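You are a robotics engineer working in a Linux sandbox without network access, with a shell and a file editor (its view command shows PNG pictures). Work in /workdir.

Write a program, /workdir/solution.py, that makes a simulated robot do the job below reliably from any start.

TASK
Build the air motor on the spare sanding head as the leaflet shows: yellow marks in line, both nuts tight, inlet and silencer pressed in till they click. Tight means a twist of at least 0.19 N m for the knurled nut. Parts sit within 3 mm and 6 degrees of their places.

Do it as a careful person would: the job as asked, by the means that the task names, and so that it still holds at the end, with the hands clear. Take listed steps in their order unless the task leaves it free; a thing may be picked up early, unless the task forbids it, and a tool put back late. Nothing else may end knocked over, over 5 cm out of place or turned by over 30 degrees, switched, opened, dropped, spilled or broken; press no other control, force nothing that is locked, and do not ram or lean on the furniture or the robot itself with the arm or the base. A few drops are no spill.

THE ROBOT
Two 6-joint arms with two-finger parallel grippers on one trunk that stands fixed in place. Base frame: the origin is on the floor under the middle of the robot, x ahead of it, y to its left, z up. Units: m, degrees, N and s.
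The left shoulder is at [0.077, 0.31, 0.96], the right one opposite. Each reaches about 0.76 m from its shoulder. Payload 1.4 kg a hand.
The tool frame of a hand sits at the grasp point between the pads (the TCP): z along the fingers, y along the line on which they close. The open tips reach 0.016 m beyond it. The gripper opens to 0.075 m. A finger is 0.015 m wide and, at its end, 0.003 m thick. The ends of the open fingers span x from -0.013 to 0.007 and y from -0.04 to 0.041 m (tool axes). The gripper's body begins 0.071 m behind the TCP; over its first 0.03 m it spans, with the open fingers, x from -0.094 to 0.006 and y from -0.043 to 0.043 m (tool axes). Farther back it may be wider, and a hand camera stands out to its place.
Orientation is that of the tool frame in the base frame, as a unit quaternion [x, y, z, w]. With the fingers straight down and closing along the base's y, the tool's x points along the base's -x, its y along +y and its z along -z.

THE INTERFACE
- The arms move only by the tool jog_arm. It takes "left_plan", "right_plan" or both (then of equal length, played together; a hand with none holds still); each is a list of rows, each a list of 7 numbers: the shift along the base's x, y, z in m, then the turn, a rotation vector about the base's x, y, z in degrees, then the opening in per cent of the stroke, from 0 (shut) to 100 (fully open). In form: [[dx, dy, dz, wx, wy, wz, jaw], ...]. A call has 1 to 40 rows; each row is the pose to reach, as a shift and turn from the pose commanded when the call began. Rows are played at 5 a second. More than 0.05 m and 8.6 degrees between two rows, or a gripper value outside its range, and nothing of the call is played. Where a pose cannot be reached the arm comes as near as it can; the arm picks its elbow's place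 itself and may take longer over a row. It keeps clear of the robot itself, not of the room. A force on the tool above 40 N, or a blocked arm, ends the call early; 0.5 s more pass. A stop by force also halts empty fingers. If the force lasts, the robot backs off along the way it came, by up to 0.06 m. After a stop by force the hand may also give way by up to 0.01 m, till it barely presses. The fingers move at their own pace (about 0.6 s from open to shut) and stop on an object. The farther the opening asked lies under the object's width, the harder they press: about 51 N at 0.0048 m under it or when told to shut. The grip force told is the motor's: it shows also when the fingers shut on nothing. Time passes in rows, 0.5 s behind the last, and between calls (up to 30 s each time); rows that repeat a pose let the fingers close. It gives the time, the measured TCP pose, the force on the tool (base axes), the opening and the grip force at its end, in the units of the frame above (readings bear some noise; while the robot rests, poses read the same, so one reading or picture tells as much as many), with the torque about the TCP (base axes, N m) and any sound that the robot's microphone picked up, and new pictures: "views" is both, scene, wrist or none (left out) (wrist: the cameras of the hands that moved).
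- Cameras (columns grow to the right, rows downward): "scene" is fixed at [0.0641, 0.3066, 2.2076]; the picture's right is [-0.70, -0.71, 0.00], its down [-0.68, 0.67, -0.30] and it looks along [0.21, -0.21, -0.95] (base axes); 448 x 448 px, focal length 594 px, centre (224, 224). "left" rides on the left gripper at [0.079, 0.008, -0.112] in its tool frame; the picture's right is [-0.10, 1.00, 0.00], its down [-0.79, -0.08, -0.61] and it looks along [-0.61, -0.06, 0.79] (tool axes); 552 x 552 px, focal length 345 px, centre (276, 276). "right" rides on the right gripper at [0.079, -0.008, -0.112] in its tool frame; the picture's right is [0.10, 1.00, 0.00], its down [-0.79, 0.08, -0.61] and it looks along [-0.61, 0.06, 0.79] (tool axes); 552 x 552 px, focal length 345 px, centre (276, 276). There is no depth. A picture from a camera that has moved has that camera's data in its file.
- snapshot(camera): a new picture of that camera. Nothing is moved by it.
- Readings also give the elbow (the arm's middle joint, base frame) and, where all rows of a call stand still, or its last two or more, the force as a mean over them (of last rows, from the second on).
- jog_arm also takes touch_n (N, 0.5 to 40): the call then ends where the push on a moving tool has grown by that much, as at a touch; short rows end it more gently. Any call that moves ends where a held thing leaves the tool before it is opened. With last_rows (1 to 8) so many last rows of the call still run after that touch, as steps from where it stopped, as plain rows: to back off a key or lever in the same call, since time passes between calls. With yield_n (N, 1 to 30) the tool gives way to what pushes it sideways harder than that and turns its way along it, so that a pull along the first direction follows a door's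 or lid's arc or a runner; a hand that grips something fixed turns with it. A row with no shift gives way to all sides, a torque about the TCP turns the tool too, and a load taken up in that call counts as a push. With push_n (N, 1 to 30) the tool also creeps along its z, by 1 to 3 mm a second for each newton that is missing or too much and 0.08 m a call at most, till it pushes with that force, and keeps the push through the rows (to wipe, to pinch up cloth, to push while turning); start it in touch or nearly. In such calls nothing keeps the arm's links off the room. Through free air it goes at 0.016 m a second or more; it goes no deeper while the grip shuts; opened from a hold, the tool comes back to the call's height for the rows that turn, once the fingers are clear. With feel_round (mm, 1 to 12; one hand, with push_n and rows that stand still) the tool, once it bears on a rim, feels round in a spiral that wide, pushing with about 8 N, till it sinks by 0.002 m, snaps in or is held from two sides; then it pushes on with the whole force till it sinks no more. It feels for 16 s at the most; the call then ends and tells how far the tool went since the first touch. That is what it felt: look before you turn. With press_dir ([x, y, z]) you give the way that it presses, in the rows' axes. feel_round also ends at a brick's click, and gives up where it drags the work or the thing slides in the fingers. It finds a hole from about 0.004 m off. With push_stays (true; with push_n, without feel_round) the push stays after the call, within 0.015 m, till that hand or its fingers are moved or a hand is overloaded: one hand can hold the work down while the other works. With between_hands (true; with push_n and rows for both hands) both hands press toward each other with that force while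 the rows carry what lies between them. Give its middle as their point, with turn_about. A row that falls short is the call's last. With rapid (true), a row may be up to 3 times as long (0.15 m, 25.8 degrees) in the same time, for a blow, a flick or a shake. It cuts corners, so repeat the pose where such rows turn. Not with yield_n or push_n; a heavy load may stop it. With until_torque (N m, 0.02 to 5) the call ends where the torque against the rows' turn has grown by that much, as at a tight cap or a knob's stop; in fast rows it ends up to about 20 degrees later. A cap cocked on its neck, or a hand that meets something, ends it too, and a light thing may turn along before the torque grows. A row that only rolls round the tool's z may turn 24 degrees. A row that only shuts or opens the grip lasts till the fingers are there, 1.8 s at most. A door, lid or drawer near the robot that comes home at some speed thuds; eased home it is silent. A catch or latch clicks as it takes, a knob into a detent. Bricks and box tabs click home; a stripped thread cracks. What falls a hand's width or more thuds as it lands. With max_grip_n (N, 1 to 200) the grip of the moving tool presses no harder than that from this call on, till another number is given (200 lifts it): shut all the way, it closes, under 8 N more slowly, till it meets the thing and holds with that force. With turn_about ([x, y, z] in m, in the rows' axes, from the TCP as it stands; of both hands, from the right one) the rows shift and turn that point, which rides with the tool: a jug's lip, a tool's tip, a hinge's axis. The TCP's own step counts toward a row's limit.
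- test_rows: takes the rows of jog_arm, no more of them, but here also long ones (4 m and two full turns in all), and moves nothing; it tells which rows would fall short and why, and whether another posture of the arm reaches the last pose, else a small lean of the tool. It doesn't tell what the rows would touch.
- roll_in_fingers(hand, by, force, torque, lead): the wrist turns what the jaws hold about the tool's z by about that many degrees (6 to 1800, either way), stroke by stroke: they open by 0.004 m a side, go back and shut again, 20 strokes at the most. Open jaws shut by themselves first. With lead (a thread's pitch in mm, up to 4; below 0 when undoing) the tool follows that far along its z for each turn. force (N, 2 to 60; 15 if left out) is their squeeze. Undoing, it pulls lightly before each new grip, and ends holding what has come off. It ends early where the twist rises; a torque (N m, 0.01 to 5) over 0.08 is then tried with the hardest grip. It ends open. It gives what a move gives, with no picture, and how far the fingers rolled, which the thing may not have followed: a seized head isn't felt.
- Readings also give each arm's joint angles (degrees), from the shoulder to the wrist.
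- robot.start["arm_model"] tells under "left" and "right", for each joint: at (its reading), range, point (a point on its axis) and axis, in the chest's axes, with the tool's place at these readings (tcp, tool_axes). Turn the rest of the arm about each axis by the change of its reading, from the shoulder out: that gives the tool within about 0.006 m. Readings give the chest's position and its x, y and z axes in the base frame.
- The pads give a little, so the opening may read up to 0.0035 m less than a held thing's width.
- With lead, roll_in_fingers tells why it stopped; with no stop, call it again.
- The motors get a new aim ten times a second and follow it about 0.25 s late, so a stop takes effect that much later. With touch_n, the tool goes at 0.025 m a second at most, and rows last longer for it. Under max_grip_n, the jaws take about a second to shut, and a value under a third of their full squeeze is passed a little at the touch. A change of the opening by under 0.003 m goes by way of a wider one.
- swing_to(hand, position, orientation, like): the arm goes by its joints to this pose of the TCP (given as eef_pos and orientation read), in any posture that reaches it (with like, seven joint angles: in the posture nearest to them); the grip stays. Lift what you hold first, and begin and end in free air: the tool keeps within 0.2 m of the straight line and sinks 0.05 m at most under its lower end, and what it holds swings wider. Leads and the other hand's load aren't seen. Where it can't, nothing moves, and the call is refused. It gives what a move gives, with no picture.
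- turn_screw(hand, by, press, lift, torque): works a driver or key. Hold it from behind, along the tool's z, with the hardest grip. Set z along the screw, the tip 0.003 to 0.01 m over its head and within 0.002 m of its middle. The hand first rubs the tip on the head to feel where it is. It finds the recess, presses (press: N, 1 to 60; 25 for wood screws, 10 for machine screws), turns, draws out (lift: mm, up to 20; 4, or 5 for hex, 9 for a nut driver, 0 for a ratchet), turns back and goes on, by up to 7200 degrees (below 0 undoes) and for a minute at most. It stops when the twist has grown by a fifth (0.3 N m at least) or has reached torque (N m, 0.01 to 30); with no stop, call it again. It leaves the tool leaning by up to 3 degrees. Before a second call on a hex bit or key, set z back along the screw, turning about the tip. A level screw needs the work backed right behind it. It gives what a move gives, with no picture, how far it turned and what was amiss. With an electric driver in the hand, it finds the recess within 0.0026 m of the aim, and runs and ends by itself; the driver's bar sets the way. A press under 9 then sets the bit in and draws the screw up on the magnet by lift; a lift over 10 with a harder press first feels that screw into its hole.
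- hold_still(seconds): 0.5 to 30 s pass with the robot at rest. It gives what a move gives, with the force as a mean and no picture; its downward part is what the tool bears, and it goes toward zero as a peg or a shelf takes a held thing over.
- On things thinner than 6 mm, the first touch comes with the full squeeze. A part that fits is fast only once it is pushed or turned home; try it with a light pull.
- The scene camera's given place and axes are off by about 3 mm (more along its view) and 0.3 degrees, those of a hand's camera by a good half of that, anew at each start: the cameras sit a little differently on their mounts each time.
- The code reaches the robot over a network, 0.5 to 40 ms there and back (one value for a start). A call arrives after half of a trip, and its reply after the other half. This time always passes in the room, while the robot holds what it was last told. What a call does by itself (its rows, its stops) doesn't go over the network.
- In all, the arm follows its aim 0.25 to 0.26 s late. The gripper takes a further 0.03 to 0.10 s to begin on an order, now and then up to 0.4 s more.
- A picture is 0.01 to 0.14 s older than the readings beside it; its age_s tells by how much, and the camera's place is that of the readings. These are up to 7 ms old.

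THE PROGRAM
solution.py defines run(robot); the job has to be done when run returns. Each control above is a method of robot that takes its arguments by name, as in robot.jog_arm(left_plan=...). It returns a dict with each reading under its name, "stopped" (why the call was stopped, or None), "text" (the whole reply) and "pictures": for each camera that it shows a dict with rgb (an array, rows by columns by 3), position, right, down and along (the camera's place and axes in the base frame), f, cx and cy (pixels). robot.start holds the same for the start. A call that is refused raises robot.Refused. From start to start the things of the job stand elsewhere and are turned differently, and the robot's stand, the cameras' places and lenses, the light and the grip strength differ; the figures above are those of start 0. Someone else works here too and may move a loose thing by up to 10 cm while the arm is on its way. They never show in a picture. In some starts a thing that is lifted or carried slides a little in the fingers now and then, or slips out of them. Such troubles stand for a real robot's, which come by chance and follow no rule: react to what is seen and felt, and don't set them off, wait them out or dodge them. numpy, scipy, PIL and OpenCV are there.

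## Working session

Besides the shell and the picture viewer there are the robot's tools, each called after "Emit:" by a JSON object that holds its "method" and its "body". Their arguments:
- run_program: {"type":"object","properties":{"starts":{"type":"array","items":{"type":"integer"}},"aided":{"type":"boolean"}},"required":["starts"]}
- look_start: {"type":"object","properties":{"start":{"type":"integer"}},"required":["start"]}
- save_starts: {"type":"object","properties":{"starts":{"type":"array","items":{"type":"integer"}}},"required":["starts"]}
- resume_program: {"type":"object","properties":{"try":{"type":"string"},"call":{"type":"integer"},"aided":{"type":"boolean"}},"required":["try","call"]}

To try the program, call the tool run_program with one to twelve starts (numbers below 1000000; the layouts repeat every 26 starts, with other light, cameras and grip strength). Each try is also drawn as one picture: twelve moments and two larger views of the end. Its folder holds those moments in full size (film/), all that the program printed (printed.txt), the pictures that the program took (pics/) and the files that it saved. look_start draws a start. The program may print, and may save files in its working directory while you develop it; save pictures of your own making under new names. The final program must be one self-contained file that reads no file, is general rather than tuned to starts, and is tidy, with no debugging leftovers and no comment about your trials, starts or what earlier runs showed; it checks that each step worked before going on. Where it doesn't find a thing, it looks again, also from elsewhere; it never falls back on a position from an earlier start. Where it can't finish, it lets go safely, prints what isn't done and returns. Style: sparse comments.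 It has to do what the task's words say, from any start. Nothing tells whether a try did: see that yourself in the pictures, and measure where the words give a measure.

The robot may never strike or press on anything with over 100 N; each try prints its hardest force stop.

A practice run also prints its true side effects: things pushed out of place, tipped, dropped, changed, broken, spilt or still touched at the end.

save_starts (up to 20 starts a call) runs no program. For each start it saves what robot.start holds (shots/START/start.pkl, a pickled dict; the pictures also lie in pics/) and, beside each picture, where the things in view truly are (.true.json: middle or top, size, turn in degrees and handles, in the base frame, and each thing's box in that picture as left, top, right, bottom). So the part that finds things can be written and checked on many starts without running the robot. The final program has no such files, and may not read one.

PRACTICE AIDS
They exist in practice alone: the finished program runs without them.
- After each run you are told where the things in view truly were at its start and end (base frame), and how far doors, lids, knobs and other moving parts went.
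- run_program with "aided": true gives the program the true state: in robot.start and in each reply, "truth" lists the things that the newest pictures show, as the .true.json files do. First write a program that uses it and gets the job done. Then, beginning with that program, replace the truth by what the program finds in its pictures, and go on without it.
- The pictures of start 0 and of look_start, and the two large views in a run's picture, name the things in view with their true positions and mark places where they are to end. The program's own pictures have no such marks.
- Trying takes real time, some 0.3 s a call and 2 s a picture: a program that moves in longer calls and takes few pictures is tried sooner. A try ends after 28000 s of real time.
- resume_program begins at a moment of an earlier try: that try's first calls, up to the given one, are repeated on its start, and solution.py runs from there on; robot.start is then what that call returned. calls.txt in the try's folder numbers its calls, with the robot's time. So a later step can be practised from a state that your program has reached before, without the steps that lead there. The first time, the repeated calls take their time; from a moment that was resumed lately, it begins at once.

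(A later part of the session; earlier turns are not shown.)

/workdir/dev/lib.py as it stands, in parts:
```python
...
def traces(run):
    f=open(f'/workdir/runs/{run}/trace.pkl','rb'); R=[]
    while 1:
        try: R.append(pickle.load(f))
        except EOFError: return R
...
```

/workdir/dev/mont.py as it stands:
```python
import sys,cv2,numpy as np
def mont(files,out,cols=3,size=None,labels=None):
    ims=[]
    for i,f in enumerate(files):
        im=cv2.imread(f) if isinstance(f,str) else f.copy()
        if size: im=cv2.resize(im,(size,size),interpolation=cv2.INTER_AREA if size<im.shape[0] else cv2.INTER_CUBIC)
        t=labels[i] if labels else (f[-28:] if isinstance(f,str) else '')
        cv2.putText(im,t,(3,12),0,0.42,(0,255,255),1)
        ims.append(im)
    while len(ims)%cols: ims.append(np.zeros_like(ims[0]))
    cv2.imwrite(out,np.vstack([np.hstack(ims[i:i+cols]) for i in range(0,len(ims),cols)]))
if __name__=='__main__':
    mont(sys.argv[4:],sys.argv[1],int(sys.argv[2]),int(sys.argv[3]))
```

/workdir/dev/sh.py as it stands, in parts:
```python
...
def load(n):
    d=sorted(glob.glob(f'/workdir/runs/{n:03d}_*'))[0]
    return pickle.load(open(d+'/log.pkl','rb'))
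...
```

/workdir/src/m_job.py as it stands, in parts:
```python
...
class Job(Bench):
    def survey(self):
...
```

```bash
cd /workdir; cat src/j_grasps.py src/k_hands.py
```

```text
# ---------------------------------------------------------------- choosing grasps

# width and height of the fingertips (mm), squeeze (N), weight (N), angle after which the part looks the same (degrees)
Grip = collections.namedtuple("Grip", "width height squeeze weight symmetry")
GRIPS = {
    "bearing": Grip(26, 3.5, 20, 0.3, 0), "shaft": Grip(10, 44, 25, 0.4, 0), "plate": Grip(58, 2.5, 45, 3.9, 180),
    "rotor": Grip(40, 10, 30, 2.2, 0), "cylinder": Grip(58, 10, 45, 2.8, 360), "vane": Grip(11, 19, 10, 0, 180),
    "cover": Grip(58, 4, 45, 2.1, 360), "washer": Grip(17, -2.5, 10, 0, 0), "nut": Grip(24.5, 7, 20, 0.2, 0),
    "inlet": Grip(15, 15, 40, 0.2, 0), "silencer": Grip(16, 18, 40, 0.1, 0),
}
Grasp = collections.namedtuple("Grasp", "score arm tool opening")
WORKABLE, GOOD = 0.3, 0.9


def spins(kind, step=15):
    return [rot_z(a * DEG) for a in range(0, 360, GRIPS[kind].symmetry or step)]


def pinch(height, pitch, offset=0.0, azimuth=np.pi / 2):
    """The tool's pose, in a part's frame, with the lowest corner of the fingertips at that height."""
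    along = (4 if height < 8 * MM else -1.5) * MM * np.clip(pitch / (25 * DEG), -1, 1)
    lift = 6 * MM * np.sin(abs(pitch)) - along * np.sin(pitch)
    return shift(0, offset, height + lift) @ tool_turn(azimuth, pitch) @ shift(-along, 0, -FINGERTIP[2])


def holds(kind):
    """Ways to hold a part, each with a factor that tells how well it is liked."""
    grip = GRIPS[kind]
    offsets = (0, -10, 10, -20, 20) if grip.width > 50 else (0,)
    azimuths = (90, -90) if grip.symmetry == 360 else (90,)
    return [(pinch(grip.height * MM, pitch * DEG, offset * MM, azimuth * DEG), 1 - (offset / 32) ** 2 - abs(pitch) / 300)
            for pitch in range(-40, 61, 5) for offset in offsets for azimuth in azimuths]


def best_pick(space, kind, T, hold):
    """The best way to take a part at T with the given hold."""
    best, width = Grasp(0.0, space.arm, None, 0), GRIPS[kind].width * MM
    for spin in spins(kind):
        tool = T @ spin @ hold
        for play, liking in ((18 * MM, 1.0), (9 * MM, 0.6)):
            opening = min(width + play, FULL_OPENING)
            score = liking * space.comfort(tool, opening)
            for rise in (0.015, 0.035):
                if score > best.score:
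                    q = space.arm.reach(shift(z=rise) @ tool)
                    score = min(score, liking * space.clearance(q, opening, footing=True))
            if score > best.score:
                best = Grasp(score, space.arm, tool, opening)
            if score > 1.2 or score <= -1:
                break
    return best


class Place:
    """Where a part is to go: its pose there, how far above that it first meets something, and how far it may slide alone."""

    def __init__(self, kind, T, entry=0.0, drops=(0,), mate=None):
        self.kind, self.pose, self.entry, self.drops, self.mate = kind, T, entry * MM, np.array(drops) * MM, mate

    def best(self, space, hold, step=15):
        """The score, the part's pose and the drop of the best way to bring it here with the given hold."""
        best = 0.0, None, 0.0
        opening = GRIPS[self.kind].width * MM + RELEASE
        for spin in spins(self.kind, step):
            tool = self.pose @ spin @ hold
            above = space.comfort(shift(z=self.entry + 10 * MM) @ tool, opening)
            for drop in self.drops:
                liking = 1 - (drop - self.drops[0]) / 0.07
                if liking * above <= best[0]:
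                    break
                score = liking * min(above, space.comfort(shift(z=drop) @ tool, opening))
                if score > best[0]:
                    best = score, self.pose @ spin, drop
        return best


RELEASE = 3.2 * MM


def place_scores(spaces, place):
    """The holds that can bring a part to the place, the best first: (score, space, hold)."""
    scored = [(liking * place.best(space, hold)[0], space, hold) for space in spaces for hold, liking in holds(place.kind)]
    return sorted((s for s in scored if s[0] > WORKABLE), key=lambda s: -s[0])


def both(a, b):
    return 0.0 if min(a, b) <= 0 else (2 / (a ** -3 + b ** -3)) ** (1 / 3)


def direct_grasp(kind, T, scored, floor=0.0):
    """The best grasp of a part at T among the scored holds."""
    best = Grasp(floor, None, None, 0)
    for score, space, hold in scored:
        if both(score, 2) <= best.score:
            break
        grasp = best_pick(space, kind, T, hold)
        if both(score, grasp.score) > best.score:
            best = grasp._replace(score=both(score, grasp.score))
    return best
# ---------------------------------------------------------------- handling parts

class Lost(Failure):
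    """A part is not where it should be."""


class Bench:
    """The two arms and all that stands on the table."""

    def __init__(self, robot):
        self.arms = [Arm(robot, hand) for hand in SIDE]
        self.things, self.walls, self.head = [], np.zeros((0, 3)), None

    def other(self, arm):
        return self.arms[arm is self.arms[0]]

    def space(self, arm, without=(), postures=()):
        away = [a.held for a in self.arms] + list(without)
        return Space(arm, [t for t in self.things if t not in away], self.walls, self.other(arm), postures)

    def travel(self, arm, q, opening=None, without=()):
        """Goes to a posture; the other arm makes room if it has to."""
        other = self.other(arm)
        arm.opening = arm.opening if opening is None else opening
        width = max(arm.opening, arm.width)
        for last_try in (False, True):
            space = self.space(arm, without, [other.q])
            try:
                if not last_try and space.clearance(q, width) < min(1, self.space(arm, without).clearance(q, width)):
                    raise Failure("the other arm is in the way")
                stops = space.route(arm.q, q, width, 1.5 if last_try else 0.3)
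                break
            except Failure:
                if last_try:
                    raise
                self.park(other)
        self.run_through(arm, stops)

    def run_through(self, arm, stops):
        path = [q for a, b in zip(stops, stops[1:]) for q in arm.joint_path(a, b, 0.03 if arm.held else 0.04)]
        path.insert(-1, 0.7 * path[-1] + 0.3 * ([stops[0]] + path)[-2])
        if not arm.follow(path) or np.abs(arm.q - stops[-1]).max() > 6 * DEG:
            raise Failure(f"the {arm.hand} arm stopped on its way: {arm.reply['stopped']}")

    def park(self, arm):
        rest = posture(arm, *REST)
        if np.abs(arm.q - rest).max() > 5 * DEG:
            self.run_through(arm, self.space(arm, postures=[self.other(arm).q]).route(arm.q, rest, arm.width, 1.5))

    def look(self, arm, subject):
        """A picture that knows what may hide the subject."""
        view, other = arm.view(), self.other(arm)
        eye = view.camera[:3, 3]
        line = eye + np.linspace(0.1, 1, 10)[:, None] * (subject.middle - eye)
        view.screens = [(t.shape, t.pose) for t in self.things if t is not subject and t.kind != "leaflet"
                        and norm(line - t.middle).min() < t.shape.reach + t.shape.height / 2 + subject.shape.reach + 0.02]
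        view.screens.append((hand_shape(other.width), other.tool))
        return view

    def relocate(self, arm, part, radius):
        """Corrects the pose of a part at rest from a new picture."""
        view, holder = self.look(arm, part), self.holder(part)
        fit = fit_resting([view], part, radius, holder)
        log('  relocate', part.kind, (gap(fit.pose, part.pose) / U).round(1), round(fit.support, 2), fit.count, keep=([view], part, fit.pose), level=2)  #D
        if fit.support < 0.45 or fit.count < 10:
            raise Lost(f"the {part.kind} is not where it was")
        if fit.holder_pose is not None:
            for thing in [t for t in self.things if self.holder(t) is holder] + [holder]:
                thing.pose = fit.holder_pose @ inv(holder.pose) @ thing.pose
        part.pose = fit.pose

    def holder(self, part):
        """The block or board that a part rests on, if any."""
        for thing in self.things:
            if thing.kind in ("block", "board") and thing is not part and part.pose[2, 3] > thing.pose[2, 3] + 3 * MM:
                if thing.shape.distance(apply(inv(thing.pose), [part.pose[:3, 3]]))[0] < 4 * MM:
                    return thing
        return None

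    def pick(self, part, grasp):
        arm, grip, hold = grasp.arm, GRIPS[part.kind], inv(part.pose) @ grasp.tool
        rise = max(0.035, part.cloud[:, 2].max() + 0.02 - apply(grasp.tool, FINGERTIP)[2])
        self.travel(arm, arm.reach(shift(z=rise) @ grasp.tool), grasp.opening)
        self.relocate(arm, part, 14 * MM)
        arm.land(shift(z=2 * MM) @ part.pose @ hold, rise - 0.01)
        tolerance = np.array([0.5 if part.shape.height < 0.012 else 1.0, 1.2, 0.8]) * MM
        for _ in range(3):
            self.relocate(arm, part, 4 * MM)
            tip = apply(arm.tool, FINGERTIP)
            miss = apply(part.pose @ hold, FINGERTIP) - tip
            log('  pick miss', (miss / MM).round(1), (gap(part.pose @ hold, arm.tool)[3:] / DEG).round(1))  #D
            if norm(miss) < 7 * MM:
                levers = arm.fine_levers(tip)
                arm.tap(np.linalg.solve(levers, miss), tolerance / norm(levers.T))
                break
            arm.go(part.pose @ hold, ease=True)
        arm.grip(0, grip.squeeze)
        log('  width', round(arm.width / MM, 1), arm.reply[arm.hand + '_finger_force'])  #D
        if abs(arm.width / MM + 1.2 - grip.width) > 3.2:
            arm.grip(grasp.opening)
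            arm.go(shift(z=rise) @ arm.tool)
            raise Lost(f"the fingers missed the {part.kind}")
        arm.in_hand = inv(arm.tool) @ part.pose
        arm.in_hand[1, 3] = inv(hold)[1, 3]
        arm.held, arm.force, arm.force_point = part, grip.weight * UP, apply(inv(arm.tool), part.middle)
        goal = shift(z=0.04) @ arm.tool
        arm.go(goal, 0.01)

    def watch(self, arm, point, postures, part):
        """Brings the other hand's camera to where it sees the point from the side while the arm works there."""
        eye = self.other(arm)
        space, tool = self.space(eye, [part], postures), arm.forward(postures[0])
        sight = unit(point - apply(tool, arm.mount[:3, 3]))
        screens = [(hand_shape(GRIPS[part.kind].width * MM), inv(tool)), (STUDS, inv(self.head))]
        screens += [(t.shape, inv(t.pose)) for t in self.things if t.built and t.cloud[:, 2].max() > point[2] + 4 * MM]

        def merit(camera):
            ray, distance = unit(point - camera[:3, 3]), norm(point - camera[:3, 3])
            across = unit(np.cross(UP, ray))
            probes = point + MM * np.array([a * across + z * UP for a in (-10, -5, 0, 5, 10) for z in (2, 9, 16)])
            hidden = np.any([shape.hides(apply(into, camera[:3, 3]), apply(into, probes), 0) for shape, into in screens], axis=0)
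            backed = STUDS.hides(apply(inv(self.head), point + ray), apply(inv(self.head), probes), 0)
            return (1.5 * min(norm(np.cross(ray, sight)), 0.85) - 1.5 * hidden.mean() - 0.4 * backed.mean()
                    - 0.9 * abs(ray[2] + 0.6) - 3 * distance - 2 * norm(ray - camera[:3, 2]) ** 2)

        found, towards = [], np.arctan2(*(point - arm_base(eye.hand))[1::-1])
        for yaw, pitch, distance, aim in itertools.product(range(-60, 61, 12), (-8, 4, 14, 24, 34), (0.21, 0.24, 0.28, 0.33), (0, 0.2)):
            R = tool_turn(towards + yaw * DEG, pitch * DEG)
            T = shift(*(point - apply(R @ eye.mount, distance * np.array([0, -aim, 1])))) @ R
            q = eye.inverse(T)
            if eye.margin(q) > 0:
                found.append((merit(T @ eye.mount), q))
        found.append((merit(eye.tool @ eye.mount) + (0.12 if eye.opening == FULL_OPENING else -9), eye.q))
        for _, q in sorted(found, key=lambda f: -f[0]):
            if space.clearance(q, FULL_OPENING) > 2:
                if np.abs(q - eye.q).max() > 0:
                    self.travel(eye, q, FULL_OPENING)
                return

    def views_of_head(self, subject, arms=None):
        """Pictures from both hands, their cameras placed by what they see of the head."""
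        views = []
        for arm in arms or self.arms:
            view = self.look(arm, subject)
            screens = view.screens
            view.screens = [s for s in screens if s[0] is not HEAD] + [(subject.shape, subject.pose)]
            place_camera(view, self.head, [(t.shape, t.pose) for t in self.things if t.built and t is not subject])
            view.screens = screens
            views.append(view)
        return views

    def locate_held(self, arm, loose, mate=None):
        """Measures where the held part and its mate are."""
        part = arm.held
        part.pose = arm.tool @ arm.in_hand
        views = self.views_of_head(part)
        own = views[self.arms.index(arm)]
        fit = fit_held(views, part.shape, own, arm.in_hand, loose)
        if not loose and (fit.support < 0.6 or fit.surprise > 1.5):
            fit = fit_held(views, part.shape, own, arm.in_hand, True)
        log('  held', (gap(inv(own.tool) @ fit.pose, arm.in_hand) / U).round(1), round(fit.support, 2), fit.count, keep=(views, part, fit.pose), level=2)  #D
        if fit.support < 0.35:
            raise Lost(f"the {part.kind} is not seen in the fingers")
        part.pose, arm.in_hand = fit.pose, inv(own.tool) @ fit.pose
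        if mate:
            for view in views:
                view.screens = [s for s in view.screens if s[1] is not mate.pose] + [(part.shape, part.pose)]
            refit_mate(views, mate)
        return inv(arm.tool) @ fit.pose

    def engage(self, arm, goal, depth, mate):
        """Lines the held part up over the goal, where it first meets its counterpart, and sinks it in."""
        part, sunk, shaken, height = arm.held, False, False, 6 * MM
        on_mate = inv(mate.pose) @ goal if mate else None
        for attempt in range(20):
            carried = self.locate_held(arm, attempt == 0, mate)
            if mate:
                goal = upright(mate.pose @ on_mate)
            if not GRIPS[part.kind].symmetry:
                goal = goal @ rot_z(yaw_of(inv(goal) @ part.pose))
            miss = gap(goal, part.pose)
            levers = arm.fine_levers(part.pose[:3, 3])
            turns = np.linalg.solve(levers, miss[:3])
            aside = norm(levers[:, 1:] @ turns[1:])
            log(' engage', (miss / U).round(1), 'aside', round(aside / MM, 2), 'sunk' * int(sunk))  #D
            if miss[2] > 0.4 * depth and norm(miss[:2]) < (8 if part.kind == "rotor" else 2.5) * MM:
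                return carried, goal
            if sunk and not shaken and norm(miss[:2]) < 2 * MM and miss[2] > -MM:
                arm.sink(4 * MM, levers)
                arm.shake()
                shaken = True
            elif norm(miss[3:]) > 1.5 * DEG or aside > 4.5 * MM or not -14 * MM < miss[2] < -MM:
                height = np.clip(height + 0.5 * (6 * MM + miss[2]) * (not sunk), 4 * MM, 12 * MM)
                arm.land(shift(z=height) @ goal @ inv(carried))
                sunk = shaken = False
            elif miss[2] < -5.5 * MM:
                turns[0] *= 1 + 3.5 * MM / miss[2]
                arm.tap(turns, np.array([1.2, 0.3, 0.3]) * MM / norm(levers.T))
            else:
                arm.tap(turns * [0, 1, 1], np.array([3, 0.2, 0.2]) * MM / norm(levers.T))
                sunk = aside < (0.6 if part.kind == "vane" else 1.3) * MM
                if sunk:
                    arm.sink((arm.tool @ carried)[2, 3] - goal[2, 3] + depth + 2 * MM, levers)
        raise Failure(f"the {part.kind} did not go in")

    def slide(self, arm, carried, goal):
        """Leads the engaged part straight down to the goal. Returns how far it stays short of it."""
        part = arm.held
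        if not GRIPS[part.kind].symmetry:
            goal = goal @ rot_z(yaw_of(inv(goal) @ part.pose))
        stalls = 0
        while True:
            height = (arm.tool @ carried)[2, 3] - goal[2, 3]
            if height < 2 * MM or stalls > 1:
                return height
            aim = max(height - 0.022, 0)
            start, end = (shift(z=z) @ goal @ inv(carried) for z in (height, aim))
            arm.follow(arm.line_path(start, end, 0.005))
            if (arm.tool @ carried)[2, 3] - goal[2, 3] > aim + 3 * MM:
                arm.shake()
            log('  slide', (gap(arm.tool @ carried, goal) / U).round(1), round(aim / MM))  #D
            stalls += (arm.tool @ carried)[2, 3] - goal[2, 3] > height - 2 * MM

    def let_go(self, arm, carried, rise):
        """Eases the arm, opens the fingers and draws them straight up."""
        part = arm.held
        arm.force = np.zeros(3)
        arm.relax()
        part.pose = arm.tool @ carried
        space, width = self.space(arm), GRIPS[part.kind].width * MM
        plays = [play for play in (10 * MM, 6 * MM) if space.clearance(arm.q, width + play, footing=True) > 0.9]
        arm.grip(width + max(plays + [RELEASE]))
        arm.held = None
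        arm.go(shift(z=rise) @ arm.tool, 0.015)

    def inspect(self, part, seat, highest):
        """Measures how a part that was let go lies over its seat: shift and turn."""
        views = self.views_of_head(part)
        fit = fit_seated(views, part, seat, highest)
        log('  inspect', (gap(fit.pose, seat) / U).round(1), round(fit.support, 2), fit.count, keep=(views, part, fit.pose))  #D
        part.pose = fit.pose
        return fit
```

```bash
cd /workdir; cat src/m_job.py; cat dev/harness.py dev/main.py dev/mk.py dev/build.py dev/x1.py dev/ed.py; cat dev/lg
```

```text
# ---------------------------------------------------------------- the leaflet's steps

class Job(Bench):
    def survey(self):
        for arm in sorted(self.arms, key=lambda a: -abs(a.tool[1, 3])):
            arm.swing(posture(arm, *REST))
        views = []
        for arm in self.arms:
            seen, self.head = look_round(arm, self.head)
            views += seen
        self.things = [Thing("head", self.head, HEAD)] + true_things(self.arms[0].robot.truth.values())
        self.walls = np.array([[0, -1, self.head[1, 3] + 0.58]])
        keep_survey(self, views)  #D

    def at(self, x, y, z):
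        return self.head @ shift(x * MM, y * MM, z * MM)

    def built(self, kind):
        return [t for t in self.things if t.kind == kind and t.built]

    def free_spots(self, part):
        """Places on the table where the part can be put down, the handiest first."""
        tree = cKDTree(np.vstack([t.cloud[:, :2] for t in self.things if t is not part]))
        front = max(self.head[0, 3] - 0.215 + part.shape.reach, 0.25)
        grid = np.array(list(itertools.product(np.arange(front, 0.58, 0.02), np.arange(-0.42, 0.43, 0.02))))
        room = tree.query(grid)[0] - part.shape.reach
        merit = np.minimum(room, 0.06) - 0.06 * norm(grid - part.pose[:2, 3]) - 0.1 * np.abs(grid[:, 0] - 0.42)
        spots = []
        for k in np.argsort(-merit):
            if room[k] > 0.012 and all(norm(grid[k] - spot) > 0.09 for spot in spots):
                spots.append(grid[k])
        return [shift(*spot, TABLE_Z) for spot in spots]

    def plan_detour(self, part, spaces, scored, floor):
        """A grasp and a place on the table from which the part can be taken better."""
        best = Grasp(floor, None, None, 0), None
        picks = [(best_pick(space, part.kind, part.pose, hold), liking, space, hold) for space in spaces for hold, liking in holds(part.kind)]
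        picks = sorted((p for p in picks if p[0].score > 0), key=lambda p: -p[0].score * p[1])[:24]
        for spot, yaw in itertools.product(self.free_spots(part)[:8], range(0, GRIPS[part.kind].symmetry or 1, 45)):
            place, there = Place(part.kind, spot @ rot_z(yaw * DEG), 15), Grasp(0.0, None, None, 0)
            for grasp, liking, space, hold in picks:
                if liking * both(grasp.score, 1.8) > max(there.score, best[0].score / 1.2):
                    score = liking * both(grasp.score, place.best(space, hold)[0])
                    there = max(there, grasp._replace(score=score), key=lambda g: g.score)
            if both(there.score, 2) > best[0].score:
                score = both(there.score, direct_grasp(part.kind, place.pose, scored).score)
                if score > best[0].score:
                    best = there._replace(score=score), place
            if picks and best[0].score > min(1.4, picks[0][0].score):
                break
        return best

    def put_down(self, arm, place):
        part, hold = arm.held, inv(arm.in_hand)
        seat = place.best(self.space(arm), hold, 5)[1]
        self.travel(arm, arm.reach(shift(z=0.04) @ seat @ hold))
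        arm.go(shift(z=-6 * MM) @ seat @ hold, 0.006)
        self.let_go(arm, arm.in_hand, 0.05)
        part.pose = shift(*part.pose[:2, 3], TABLE_Z) @ rot_z(yaw_of(part.pose))
        self.relocate(arm, part, 14 * MM)

    def fetch(self, places):
        """Takes up a part so that it can go to one of the places."""
        kind, options = places[0].kind, []
        scored = sorted((s for place in places for s in place_scores([self.space(arm) for arm in self.arms], place)), key=lambda s: -s[0])
        for part in self.things:
            if part.kind == kind and not part.built:
                spaces = {arm: self.space(arm, [part]) for arm in self.arms}
                ranked = [(score, spaces[space.arm], hold) for score, space, hold in scored]
                options.append((direct_grasp(kind, part.pose, ranked), part, list(spaces.values()), ranked))
        grasp, part, spaces, ranked = max(options, key=lambda o: o[0].score)
        if grasp.score < min(GOOD, 0.8 * scored[0][0]):
            first, stop = self.plan_detour(part, spaces, ranked, 1.25 * grasp.score)
            if stop:
                log('DETOUR', kind, part.pose[:3, 3].round(3), stop.pose[:2, 3].round(2), first.arm.hand, round(first.score, 2), level=0)  #D
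                self.pick(part, first)
                self.put_down(first.arm, stop)
                grasp = direct_grasp(kind, part.pose, ranked)
        if not grasp.arm:
            raise Failure(f"no grasp takes the {kind} to its place")
        log('FETCH', part.kind, part.pose[:3, 3].round(3), grasp.arm.hand, round(grasp.score, 2), 'pitch', round(np.arcsin(-grasp.tool[2, 0]) / DEG), level=0)  #D
        self.pick(part, grasp)
        return grasp.arm

    def insert(self, places):
        """Fetches a part and leads it into the best of the places, without letting go."""
        arm = self.fetch(places)
        part, hold, space = arm.held, inv(arm.in_hand), self.space(arm)
        (_, seat, drop), place = max(((p.best(space, hold, 5), p) for p in places), key=lambda o: o[0][0])
        entry = shift(z=place.entry) @ seat
        postures = [arm.reach(shift(z=z) @ seat @ hold) for z in (place.entry + 3 * MM, drop, place.entry + 0.04)]
        self.watch(arm, entry[:3, 3], postures, part)
        clear = max(place.entry + 0.02, self.at(0, 0, STUD_TOP + 14)[2, 3] - seat[2, 3])
        self.travel(arm, arm.reach(shift(z=clear) @ seat @ hold))
        arm.land(shift(z=9 * MM) @ entry @ hold)
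        carried, entry = self.engage(arm, entry, min(6 * MM, place.entry - drop), place.mate)
        seat = shift(z=-place.entry) @ entry
        if part.kind == "rotor":
            seat[:3, 3] = place.pose[:3, 3]
        self.slide(arm, carried, shift(z=drop) @ seat)
        return arm, carried, seat, place

    def leave(self, arm, carried):
        top = max(self.at(0, 0, STUD_TOP)[2, 3], (arm.tool @ carried)[2, 3] + arm.held.shape.height)
        self.let_go(arm, carried, top + 0.015 - apply(arm.tool, FINGERTIP)[2])

    def stack(self, kind, y, z, entry, drops, mate=None):
        arm, carried, seat, place = self.insert([Place(kind, self.at(0, y, z), entry, drops, mate and self.built(mate)[0])])
        part = arm.held
        self.leave(arm, carried)
        self.inspect(part, self.at(0, y, z) @ rot_z(yaw_of(inv(self.head) @ seat)), place.entry)
        part.built = True

    def slot_places(self, turned=0.0):
        """The rotor's empty slots, as they would stand if it were turned."""
        rotor, places = self.built("rotor")[0], []
        for k in range(5):
            slot = upright(rotor.pose) @ rot_z(72 * k * DEG)
            if all(flat_distance(slot @ shift(15 * MM), vane.pose) > 7 * MM for vane in self.built("vane")):
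                slot = slot @ rot_z(turned)
                play = 3.1 + 2.1 * np.cos(yaw_of(inv(self.head) @ slot))
                if play > 2.4:
                    places.append(Place("vane", slot @ shift((14.3 + min(play / 2, 1.8)) * MM), 30, (20, 23), rotor))
        return places

    def vane(self):
        arm, carried, seat, place = self.insert(self.slot_places())
        part, rotor, space = arm.held, place.mate, self.space(arm)
        part.pose, part.built = seat, True
        pivot, width = rotor.pose[:3, 3], GRIPS["vane"].width * MM
        if len(self.built("vane")) < 5:
            options = []
            for way in (1, -1):
                ease = 2.0
                for angle in way * np.arange(0, 80, 6) * DEG:
                    ease = min(ease, space.comfort(turned_about(arm.tool, pivot, angle * UP), width)) if angle else ease
                    then = max((p.best(space, inv(carried))[0] for p in self.slot_places(angle)), default=0)
                    options.append((min(1.5 * ease, then) - 0.3 * abs(angle), angle))
            angle = max(options)[1]
            log('  turn rotor', round(angle / DEG), round(max(options)[0], 2))  #D
            if angle:
                start = arm.tool
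                arm.follow([arm.reach(turned_about(start, pivot, a * UP)) for a in np.linspace(0, angle, 2 + int(abs(angle) / (4 * DEG)))[1:]])
                for thing in [rotor] + self.built("vane"):
                    thing.pose = turned_about(thing.pose, pivot, angle * UP)
        seat = part.pose
        self.leave(arm, carried)
        self.inspect(part, seat, place.entry)

    def nut(self, y):
        arm, carried, seat, place = self.insert([Place("nut", self.at(0, y, 145), 6, (0,))])
        part = arm.held
        nut_test(self, arm, carried, seat)

    def fitting(self, kind, x):
        cover = self.built("cover")[0]
        arm, carried, seat, place = self.insert([Place(kind, upright(cover.pose) @ shift(x * MM, 0, 14.6 * MM), 12, (0,), cover)])
        press_test(self, arm, carried, seat)

    def steps(self):
        return ([lambda: self.stack("bearing", 0, 62, 8, (5,)),
                 lambda: self.stack("shaft", 0, 58, 12, (1,)),
                 lambda: self.stack("plate", 0, 70, 81, (1, 10, 20)),
                 lambda: self.stack("rotor", 0, 80, 48, (1, 8), "shaft"),
                 lambda: self.stack("cylinder", 0, 80, 71, (1, 8))] + [self.vane] * 5 +
                [lambda: self.stack("plate", 0, 110, 41, (1,)),
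                 lambda: self.stack("bearing", 0, 120, 8, (1,)),
                 lambda: self.stack("cover", 0, 120, 31, (1,)),
                 lambda: self.stack("washer", 36, 136, 15, (4,)),
                 lambda: self.stack("washer", -36, 136, 15, (4,)),
                 lambda: self.nut(36), lambda: self.nut(-36),
                 lambda: self.fitting("inlet", -16), lambda: self.fitting("silencer", 16)])
import pickle,time,sys
np.set_printoptions(suppress=True,linewidth=200)
class Counted:
    def __init__(s,r,n=0): s.r=r; s.n=n; s.start=r.start; s.Refused=r.Refused; s.truth={}; s.log=[]
    def __getstate__(s): return dict(n=s.n)
    def __setstate__(s,d): s.__dict__.update(d)
    def __getattr__(s,k):
        f=getattr(s.r,k)
        def g(**a):
            s.n+=1; r=f(**a)
            for t in r.get('truth') or []: s.truth[(t['name'],*t['centre'])]=t
            s.last=r; return r
        return g
NAMES={'ball bearing':'bearing','motor shaft':'shaft','end plate':'plate','rotor':'rotor','motor cylinder':'cylinder','vane':'vane','motor cover':'cover','washer':'washer','knurled nut':'nut','air inlet':'inlet','silencer':'silencer','vane block':'block','parts board':'board'}
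def true_things(ts):
    out=[]
    for t in ts:
        T=shift(*t['centre'][:2],t['foot_top_z'][0])@rot_z((t['yaw']+(0 if t['name'] in('vane','rotor') else 90))*DEG)
        if t['name']=='leaflet': out.append(Thing('leaflet',T@shift(-.0965)@rot_y(-61*DEG),Shape([Prism(151,210,.1,-1,0,151)],10)))
        elif t['name'] in NAMES: out.append(Thing(NAMES[t['name']],T))
    return out
U=np.r_[[MM]*3,[DEG]*3]; ROBOT=None; PRINT=-1; KEEP=[0]
def log(*a,level=1,keep=None):
    if ROBOT is None: return
    t=' '.join(' '.join(str(x).split()) if isinstance(x,np.ndarray) else str(x) for x in a).replace('[ ','[').replace(' ]',']')
    if keep:
        views,part,T=keep
        pickle.dump((views,part.kind,part.pose,T,[a.in_hand for a in JOB.arms if a.held],JOB.head),open(f'k{ROBOT.n}.pkl','wb'))
    with open('log.txt','a') as f: f.write(f'{level} {ROBOT.n} {t}\n')
    if level<=PRINT: print(ROBOT.n,t)
def _view_state(s): return {k:v for k,v in s.__dict__.items() if k not in('tones','clear')}
View.__getstate__=_view_state
def _named_shape(k): return HEAD if k=='head' else SHAPES[k]
def _shape_reduce(s,p):
    for k,v in [('head',HEAD),*SHAPES.items()]:
        if v is s: return _named_shape,(k,)
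    return object.__reduce_ex__(s,p)
Shape.__reduce_ex__=_shape_reduce
import types
_m=types.ModuleType('sol'); sys.modules['sol']=_m
for _k,_v in list(globals().items()):
    if (isinstance(_v,type) or _k=='_named_shape') and _v.__module__==_view_state.__module__: _v.__module__='sol'; setattr(_m,_k,_v)

def wrench(arm): return np.r_[arm.reply[arm.hand+'_force'],arm.reply[arm.hand+'_ft_torque']]
def weigh(arm):
    T=arm.tool; out=[]
    for z in (.04,0,.04,0):
        arm.go(shift(z=z)@T,.01); out.append(np.r_[wrench(arm),jacobian(arm.hand,arm.reading).T@wrench(arm),arm.command-arm.reading])
    pickle.dump(out,open('wr.pkl','ab')); log('  weigh',arm.held.kind,np.array(out)[:,2],np.mean(out,0)[:3].round(1))
def keep_survey(job,views):
    import os; log('cwd',os.getcwd())
    for v in views: v.camera,v.mount=v.arm.camera_at(v.motor),v.arm.mount
    pickle.dump((views,job.head,list(ROBOT.truth.values())),open('survey.pkl','wb'))

def trace(arm,before,part,options):
    r=arm.reply
    with open('trace.pkl','ab') as f: pickle.dump(dict(n=ROBOT.n,h=arm.hand,r0=before,c0=arm.command,c=np.array([c for c,_ in part]),r=arm.reading,off=arm.offset,w=wrench(arm),force=arm.force,fp=arm.force_point,width=arm.width,by=sys._getframe(2).f_code.co_name,reply={k:v for k,v in r.items() if k not in('pictures','truth')},opt=options),f)
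import os
START=int(os.getcwd().split('start')[-1]) if '_start' in os.getcwd() else -1

def extra(arm): return [l for l in arm.reply['text'].split('\n') if not l.startswith(('left_','right_','chest','time')) and 'joints allow' not in l]
def nut_test(J,arm,carried,seat):
    part=arm.held; hold=inv(carried); stud=upright(seat); sp=J.space(arm)
    ok=[a for a in range(-150,151,5) if sp.comfort(stud@rot_z(a*DEG)@hold,.034)>.5]; log('range',ok); a0,a1=min(max(ok),70),max(min(ok),-70); now=0; total=0
    def arc(a,b): return [arm.reach(stud@rot_z(x*DEG)@hold) for x in np.linspace(a,b,2+int(abs(a-b)/7.5))[1:]]
    for k in range(30):
        arm.force=-3*UP*(k<4); arm.follow(arc(now,a1)); total+=now-a1
        log('stroke',k,total,'strain',arm.strain.round(1),'Mz',wrench(arm)[5],'z',((arm.tool@carried)[2,3]-TABLE_Z).round(4),arm.width,extra(arm)); st=abs(arm.strain[5])
        arm.force=0*UP; arm.relax(); arm.grip(.034); arm.follow(arc(a1,a0),ease=True); now=a0
        f=J.inspect(part,J.at(0,np.sign((inv(J.head)@stud)[1,3])*36,138),.015); stud[2,3]=f.pose[2,3]
        J.sq=getattr(J,'sq',20)*(1.4 if st>2.2 else 1)
        if J.sq>150: break
        arm.grip(0,J.sq)
    J.sq=20; J.leave(arm,carried); part.built=True
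def press_test(J,arm,carried,seat):
    part=arm.held; q=arm.q; r=arm.reading
    for F in (5,10,15,20,25,30):
        arm.force=-F*UP; arm.force_point=carried[:3,3]; arm.play([r+arm.bias(q)]*3)
        log('press',F,wrench(arm),(gap(arm.tool@carried,seat)/U).round(1),((arm.reading-r)/DEG).round(1),extra(arm))
        if 'click' in arm.reply['text']: break
    arm.force=0*UP; arm.play([r]); J.leave(arm,carried); J.inspect(part,seat,.012); part.built=True
import traceback
def run(robot):
    global ROBOT,JOB
    if RESUME:
        JOB,first=pickle.load(open(RESUME,'rb')); ROBOT=Counted(robot,JOB.arms[0].robot.n)
        for a in JOB.arms: a.robot=ROBOT
    else:
        ROBOT=Counted(robot); JOB=Job(ROBOT); JOB.survey(); first=0
    t0=time.time()
    try:
        if 'experiment' in globals(): return experiment(JOB)
        for i,step in list(enumerate(JOB.steps()+[lambda:0]))[first:LAST+1]:
            pickle.dump((JOB,i),open(f'ck{i}_{ROBOT.n}.pkl','wb'))
            if i<LAST: step()
    except Exception as e:
        print('step',locals().get('i'),ROBOT.n,''.join(traceback.format_exc().splitlines(True)[-5:])); log(traceback.format_exc())
    print('real',round(time.time()-t0),'cpu',round(time.process_time()))
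"mk.py [last step] [run-folder step] [extra.py]: builds a development solution.py"
import sys,glob,subprocess
a=[x for x in sys.argv[1:] if not x.endswith('.py')]; last=int(a[0]) if a else 99; res=None
if len(a)>1: res=glob.glob(f'/workdir/runs/{a[1]}/ck{a[2]}_*.pkl')[0]; print(res)
open('/tmp/cfg.py','w').write(f'LAST={last}; RESUME={res!r}\n')
subprocess.run(['python3','/workdir/dev/build.py','/workdir/dev/harness.py','/tmp/cfg.py','/workdir/dev/main.py']+[x for x in sys.argv[1:] if x.endswith('.py')])
import sys,glob
parts=[open(f).read().rstrip('\n')+'\n' for f in sorted(glob.glob('/workdir/src/*.py'))]+[open(f).read() for f in sys.argv[1:]]
open('/workdir/solution.py','w').write('\n\n'.join(parts))
_steps=Job.steps
def steps(self):
    if START in(7,20): return [lambda:self.nut(-36)]
    if START in(9,21): return [lambda:self.stack('cover',0,70,81,(1,10,20)),lambda:self.fitting('silencer',16),lambda:self.fitting('inlet',-16)]
    return _steps(self)
Job.steps=steps
import re
def sub(f,a,b):
    f='/workdir/'+(f if '/' in f else __import__('glob').glob(f'/workdir/src/{f}_*')[0][9:]); s=open(f).read(); assert s.count(a)==1,(f,s.count(a),a); open(f,'w').write(s.replace(a,b))
def put(f,text):
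    "replaces the def/class whose header begins text (same indent), or appends it"
    f=__import__('glob').glob(f'/workdir/src/{f}_*')[0]; s=open(f).read(); text=text.strip('\n')+'\n'
    ind,kind,name=re.match(r'( *)(def|class) (\w+)',text).groups()
    ms=list(re.finditer(rf'^{ind}{kind} {name}\b.*\n(?:\n*{ind} +.*\n)*',s,re.M)); assert len(ms)<2,name
    s=s[:ms[0].start()]+text+s[ms[0].end():] if ms else s.rstrip('\n')+('\n\n' if ind else '\n\n\n')+text
    open(f,'w').write(s)
def cut(f,name):
    f=__import__('glob').glob(f'/workdir/src/{f}_*')[0]; s=open(f).read()
    m=re.search(rf'\n*^( *)(?:def|class) {name}\b.*\n(?:\n*\1 +.*\n)*',s,re.M); open(f,'w').write(s[:m.start()]+'\n'+s[m.end():])
#!/bin/bash
# lg run from to [level]
awk -v a=$2 -v b=$3 -v l=${4:-1} '$1<=l && $2>=a && $2<=b && (l>2 || $3!="tap" && $3!="camera")' /workdir/runs/$1/log.txt | cut -d' ' -f2- | sed -E 's/-?0\.([] ])/0\1/g; s/([[ -])0\./\1./g; s/  */ /g'
```

```bash
cd /workdir; cat dev/lib.py dev/show.py; ls runs/020_start20 runs/020_start21 | head -70; dev/lg 020_start20 0 999 2
```

```text
import os
os.environ['OPENBLAS_NUM_THREADS']='1'
import sys,glob,pickle,time,json
sys.path.insert(0,'/workdir/dev')
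from mont import mont
for _f in sorted(glob.glob('/workdir/src/*.py')): exec(compile(open(_f).read(),_f,'exec'))
np.set_printoptions(suppress=True,linewidth=200)
def campose(p): return pose(p['position'],Rotation.from_matrix(np.c_[p['right'],p['down'],p['along']]).as_matrix())
def overlay(view,items,size=400,pad=1.25,gamma=.7,box=None):
    px=[view.edges(s,T)[1] for s,T in items]; a=px[0] if len(px[0]) else view.project(items[0][1][None,:3,3])
    c=(a.max(0)+a.min(0))/2; r=max((a.max(0)-a.min(0)).max()/2*pad,14)
    if box is not None: c,r=np.array(box[:2],float),box[2]
    k=size/(2*r); M=np.array([[-k,0,size/2+k*c[0]],[0,-k,size/2+k*c[1]]])
    im=cv2.warpAffine((255*(view.rgb[...,::-1]/255.)**gamma).astype('u1'),M,(size,size),flags=cv2.INTER_CUBIC)
    for a,col in zip(px,[(0,0,255),(0,255,255),(255,0,255),(255,255,0)]*9):
        for u in a: cv2.circle(im,tuple(np.round((M@np.r_[u,1])*16).astype(int)),14,col,-1,cv2.LINE_AA,4)
    return im
def tune(make,par,obs,freedom,free=None,iters=5,marks=None):
    "fit shape parameters; obs: list of [views,T]"
    par=dict(par); keys=free or list(par)
    for it in range(iters):
        sh=make(**par); A=np.eye(len(keys))*2; b=np.zeros(len(keys)); reach=max(1.5,4-it)
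        alt=[make(**{**par,k:par[k]+1e-5}) for k in keys]; sup=[]
        for n,o in enumerate(obs):
            f=Fit(o[0],sh,o[1],freedom,start=o[2] if len(o)>2 else None,reaches=(reach,reach),marks=marks[n] if marks else None); o[2:]=[f.pose]; T=f.pose; sup.append(f.support)
            rows=[]
            for v in o[0]:
                local,px,nr=v.edges(sh,T)
                if len(local)<5: continue
                e,w=v.find_edges(px,nr,reach); w=w/(1+(e/(reach/3))**2)
                PJ=np.einsum('ni,nij->nj',nr,pixel_jacobian(v,apply(T,local),T[:3,3])); cols=[]
                for s2 in alt:
                    l2=s2.edges(apply(inv(T),v.camera[:3,3]))[0]
                    from scipy.spatial import cKDTree
                    d,i=cKDTree(l2).query(local); dl=(l2[i]-local)*(d<1e-6)[:,None]/1e-5
                    cols.append((PJ[:,:3]*(dl@T[:3,:3].T)).sum(1))
                rows.append(np.column_stack([PJ@freedom*(0 if marks else 1),*cols,e,w]))
            if not rows: continue
            R=np.vstack(rows); J=R[:,:-2]; H=J.T@(R[:,-1:]*J); g=J.T@(R[:,-1]*R[:,-2]); S=H[6:,:6]@np.linalg.inv(H[:6,:6]+np.eye(6))
            A+=H[6:,6:]-S@H[:6,6:]; b+=g[6:]
        d=np.clip(np.linalg.solve(A,b)*1.3,-2,2)
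        for k,x in zip(keys,d): par[k]=round(par[k]+x,3)+1.1e-4
    print({k:round(float(v),2) for k,v in par.items()},'support',np.round(np.percentile(sup,[0,50]),2))
    return par
class FakeRobot:
    def __init__(s,reply): s.start=reply
    def snapshot(s,camera): return {'pictures':{camera:s.pic}}
def logview(a,e):
    a.note(e['reply']); a.command,a.sag=e['command'],e['sag']; a.robot.pic=e['p']; v=a.view(); v.tag=e['tag']; return v
U=np.r_[[MM]*3,[DEG]*3]
def surveys(): return {int(d.split('start')[1]):d for d in sorted(glob.glob('/workdir/runs/01[0-3]_start*')) if os.path.exists(d+'/log.pkl')}
def loadlog(d): return [e for e in pickle.load(open(d+'/log.pkl','rb')) if e['h']!='scene']
NAMES={'ball bearing':'bearing','motor shaft':'shaft','end plate':'plate','rotor':'rotor','motor cylinder':'cylinder','vane':'vane','motor cover':'cover','washer':'washer','knurled nut':'nut','air inlet':'inlet','silencer':'silencer','vane block':'block','parts board':'board'}
def truths(log):
    out={}
    for e in log:
        for t in e.get('truth') or []:
            if t['name'] in NAMES: out[(t['name'],*t['centre'])]=(NAMES[t['name']],shift(*t['centre'][:2],t['foot_top_z'][0])@rot_z((t['yaw']+90)*DEG))
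    return list(out.values())
exec(compile(open('/workdir/dev/harness.py').read(),'harness','exec'))
def kept(run,n): return pickle.load(open(f'/workdir/runs/{run}/k{n}.pkl','rb'))

def traces(run):
    f=open(f'/workdir/runs/{run}/trace.pkl','rb'); R=[]
    while 1:
        try: R.append(pickle.load(f))
        except EOFError: return R
def scatter(pts,size=(420,330),xs=1,ys=.5):
    "pts: x,y,colour,marker"
    P=np.array(pts,float); lo,hi=P[:,:2].min(0),P[:,:2].max(0); lo,hi=lo-.05*(hi-lo),hi+.05*(hi-lo); im=np.full((size[1],size[0],3),255,'u1')
    f=lambda x,y:(int((x-lo[0])/(hi[0]-lo[0])*size[0]),int((hi[1]-y)/(hi[1]-lo[1])*size[1]))
    for x in np.arange(np.ceil(lo[0]/xs),hi[0]/xs)*xs: cv2.line(im,f(x,lo[1]),f(x,hi[1]),(210,)*3); cv2.putText(im,f'{x:g}',(f(x,0)[0],size[1]-3),0,.35,(0,0,0))
    for y in np.arange(np.ceil(lo[1]/ys),hi[1]/ys)*ys: cv2.line(im,f(lo[0],y),f(hi[0],y),(210,)*3); cv2.putText(im,f'{y:g}',(1,f(0,y)[1]),0,.35,(0,0,0))
    for x,y,c,m in P: cv2.drawMarker(im,f(x,y),[(0,0,0),(0,0,255),(0,160,0),(255,0,0),(255,0,255),(0,160,255)][int(c)],[0,1,3,4][int(m)],6)
    return im
"show.py run n... [pad=] [size=]: overlays of kept views"
from lib import *
o=dict(pad=1.6,size=300,cols=4,raw=0); o.update({k:float(v) for k,v in (x.split('=') for x in sys.argv if '=' in x)}); ims=[]; lab=[]; run=sys.argv[1]
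for n in [x for x in sys.argv[2:] if '=' not in x]:
    if 'start' in n: run=n; continue
    views,kind,T0,T,_,H=kept(run,n)
    for v in views:
        c=v.project(apply(T,SHAPES[kind].cloud)); b=(*(c.max(0)+c.min(0))/2,min(np.ptp(c,axis=0).max()/2*o['pad'],300))
        ims.append(overlay(v,[(SHAPES[kind],T if not o['raw'] else shift(z=9)),(HEAD,H if not o['raw'] else shift(z=9))],int(o['size']),box=b)); lab.append(n+v.arm.hand[0])
mont(ims,'/workdir/view/a.png',min(int(o['cols']),len(ims)),labels=lab)
runs/020_start20:
calls.txt
ck0_68.pkl
film
film.png
k70.pkl
log.txt
pics
printed.txt
solution.py
survey.pkl
trace.pkl

runs/020_start21:
calls.txt
ck0_68.pkl
ck1_104.pkl
ck2_140.pkl
ck3_226.pkl
film
film.png
k104.pkl
k106.pkl
k108.pkl
k118.pkl
k123.pkl
k127.pkl
k140.pkl
k142.pkl
k144.pkl
k152.pkl
k155.pkl
k160.pkl
k163.pkl
k169.pkl
k173.pkl
k177.pkl
k187.pkl
k193.pkl
k196.pkl
k205.pkl
k210.pkl
k213.pkl
k226.pkl
k70.pkl
k72.pkl
k85.pkl
k88.pkl
k96.pkl
log.txt
pics
printed.txt
solution.py
survey.pkl
trace.pkl
68 cwd /workdir/runs/020_start20
68 FETCH nut [.338 -.481 .74] right 1.9 pitch 15
70 relocate nut [0 0 0 0 0 0] .0 80
70 Traceback (most recent call last):
```

View /workdir/start0/pics/000_scene.png

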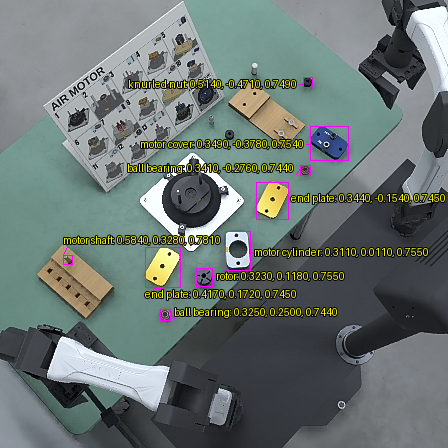

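```bash
cd /workdir/dev; python3 -c "
from lib import *
v,h,t=pickle.load(open('../runs/020_start20/survey.pkl','rb'))
for x in t:
  if 'nut' in x['name']: print(x)
"; cat ../runs/020_start20/printed.txt; tail -3 ../runs/020_start20/calls.txt; cat ../runs/020_start21/printed.txt | tail; ./lg 020_start21 130 999 1
```

```text
{'name': 'knurled nut', 'centre': [0.275, -0.292, 0.749], 'size': [0.025, 0.025, 0.018], 'yaw': 141.0, 'tilt': 0, 'foot_top_z': [0.74, 0.758]}
{'name': 'knurled nut', 'centre': [0.338, -0.481, 0.749], 'size': [0.025, 0.025, 0.018], 'yaw': -45.0, 'tilt': 0, 'foot_top_z': [0.74, 0.758]}
step 0 70     self.relocate(arm, part, 14 * MM)
    ~~~~~~~~~~~~~^^^^^^^^^^^^^^^^^^^^
  File "solution.py", line 1407, in relocate
    raise Lost(f"the {part.kind} is not where it was")
sol.Lost: the nut is not where it was

real 2 cpu 6
68 82.5 s jog_arm
69 85.7 s jog_arm
70 85.7 s snapshot
real 152 cpu 13
130 press 10 [2.7 .2 10 .01 .11 0] [2.3 .5 3.5 0 -.7 0] [-.1 .1 0 .2 .1 .1] []
131 press 15 [1.8 .8 15.1 -.01 .03 .05] [2.9 1.2 4.5 0 -.9 .1] [0 .1 .1 .4 .1 .1] []
132 press 20 [.2 -.4 18.8 -.01 -.02 -.01] [3.3 .7 5.1 0 -.9 0] [-.1 .2 .1 .6 .1 .1] []
133 press 25 [.4 .3 22. .01 -.12 .04] [2.7 .4 4.7 -.1 -.9 0] [0 .3 .5 .7 .1 .1] []
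134 press 30 [.8 -.4 27. .05 -.18 .04] [2.4 .1 .9 -.4 -.5 0] [0 .9 .5 .8 .1 .1] []
140 inspect [-.1 -.2 1.5 -.2 .6 -.1] .84 185
140 FETCH inlet [.457 -.379 .74] right 1.89 pitch 20
144 pick miss [1.2 1.2 .4] [-.2 -.1 -.2]
146 width 13.9 31.8
152 engage [-.1 .9 -7.4 .1 2.5 0] aside 2.65 
155 engage [-.4 .1 -5.8 .3 -.4 0] aside 1.34 
160 engage [4.1 1. -5.7 .7 -5.6 .1] aside 6.05 
163 engage [-.1 -1.3 -5.1 -.2 .1 0] aside 1.4 
169 engage [-1.1 -.9 -5.2 .1 0 0] aside .36 
173 engage [-.3 -.5 -1.4 .3 -.4 0] aside .32 sunk
177 engage [-.3 -.6 -1.4 .3 -.5 0] aside .41 sunk
187 engage [-.1 -.1 -1.5 .3 -.5 0] aside .3 sunk
193 engage [-4.3 -1.2 1. .5 -1.4 0] aside 5.12 sunk
196 engage [1. .6 -4.6 .1 -.5 0] aside 2.74 
205 engage [-1.2 -.4 -5.8 -.3 .6 0] aside .46 
210 engage [-.9 -.4 -3.9 -.2 .5 0] aside .11 
213 engage [1. .5 5.3 .3 -.7 0] aside .48 sunk
214 slide [.1 -.5 1.5 0 0 0] 0
215 press 5 [1.3 .9 5.5 0 .01 0] [1.4 0 2.4 0 -.2 .1] [0 0 0 .1 0 .1] []
216 press 10 [-.5 -.9 8.5 -.02 -.04 .02] [2.3 .9 3.3 .1 -.4 .1] [0 .1 0 .2 0 .1] []
217 press 15 [2. .3 13. -.02 -.07 .01] [3.1 1. 4.2 .1 -.5 .1] [0 .1 .1 .3 0 .1] []
218 press 20 [1.3 .2 19. 0 -.14 .02] [3.3 .9 4.6 .1 -.5 .1] [0 .2 .1 .6 0 .1] []
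219 press 25 [-.6 -.7 23. .01 -.22 0] [3.2 0 3.9 -.1 -.5 .1] [0 .4 .4 .6 0 .2] []
220 press 30 [1.2 2.2 25.2 .02 -.22 -.02] [3.5 -1.1 -4.1 -.4 .2 -.2] [-.1 1.7 .3 .5 0 .1] []
226 inspect [-.1 0 3. -.1 -.1 -.2] .71 163
```

```bash
cd /workdir/dev; python3 -c "
from lib import *
import collections
for run in ['020_start21','020_start15','020_start0']:
  R=traces(run)
  print(R[-1]['reply'].keys())
  for r in R:
    e=[l for l in r['reply']['text'].split('\n') if not l.startswith(('left_','right_','chest','time')) and 'joints allow' not in l]
    if e: print(run,r['n'],r['by'],e)
print(R[-1]['reply']['text'])
"
```

```text
dict_keys(['stopped', 'text', 'time_s', 'left_eef_pos', 'left_orientation', 'left_force', 'left_ft_torque', 'left_width', 'left_finger_force', 'left_joint angles', 'left_elbow', 'right_eef_pos', 'right_orientation', 'right_force', 'right_ft_torque', 'right_width', 'right_finger_force', 'right_joint angles', 'right_elbow', "right joints allow a turn about the tool's z of", 'chest position', 'chest axes'])
020_start21 128 follow ['heard: snap']
020_start21 214 follow ['heard: snap']
dict_keys(['stopped', 'text', 'time_s', 'left_eef_pos', 'left_orientation', 'left_force', 'left_ft_torque', 'left_width', 'left_finger_force', 'left_joint angles', 'left_elbow', 'right_eef_pos', 'right_orientation', 'right_force', 'right_ft_torque', 'right_width', 'right_finger_force', 'right_joint angles', 'right_elbow', "right joints allow a turn about the tool's z of", 'chest position', 'chest axes'])
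dict_keys(['stopped', 'text', 'time_s', 'left_eef_pos', 'left_orientation', 'left_force', 'left_ft_torque', 'left_width', 'left_finger_force', 'left_joint angles', 'left_elbow', 'right_eef_pos', 'right_orientation', 'right_force', 'right_ft_torque', 'right_width', 'right_finger_force', 'right_joint angles', 'right_elbow', "right joints allow a turn about the tool's z of", 'chest position', 'chest axes'])
time_s: 212.9
left_eef_pos: [0.4006, 0.1539, 0.8648]
left_orientation: [0.485, 0.813, -0.149, 0.287]
left_force: [-0.1, -0.2, 0.5]
left_ft_torque: [0.04, 0.04, 0.01]
left_width: 0.0746
left_finger_force: 0.1
left_joint angles: [16.6, 9.8, 0.0, 125.8, 14.4, 66.0, -38.5]
left_elbow: [0.1208, 0.2783, 1.2203]
right_eef_pos: [0.4881, 0.0236, 0.8367]
right_orientation: [0.706, -0.689, -0.07, -0.147]
right_force: [-1.7, -1.3, 1.1]
right_ft_torque: [0.04, -0.01, -0.02]
right_width: 0.0251
right_finger_force: 16.4
right_joint angles: [37.6, 58.2, 0.0, 50.2, 55.8, 79.6, -52.4]
right_elbow: [0.2536, -0.1535, 1.1012]
right joints allow a turn about the tool's z of: [170.0, -60.0]
chest position: [-0.0001, -0.0, 0.9601]
chest axes: [[1.0, 0.0, 0.0], [0.0, 1.0, 0.0], [0.0, 0.0, 1.0]]
```

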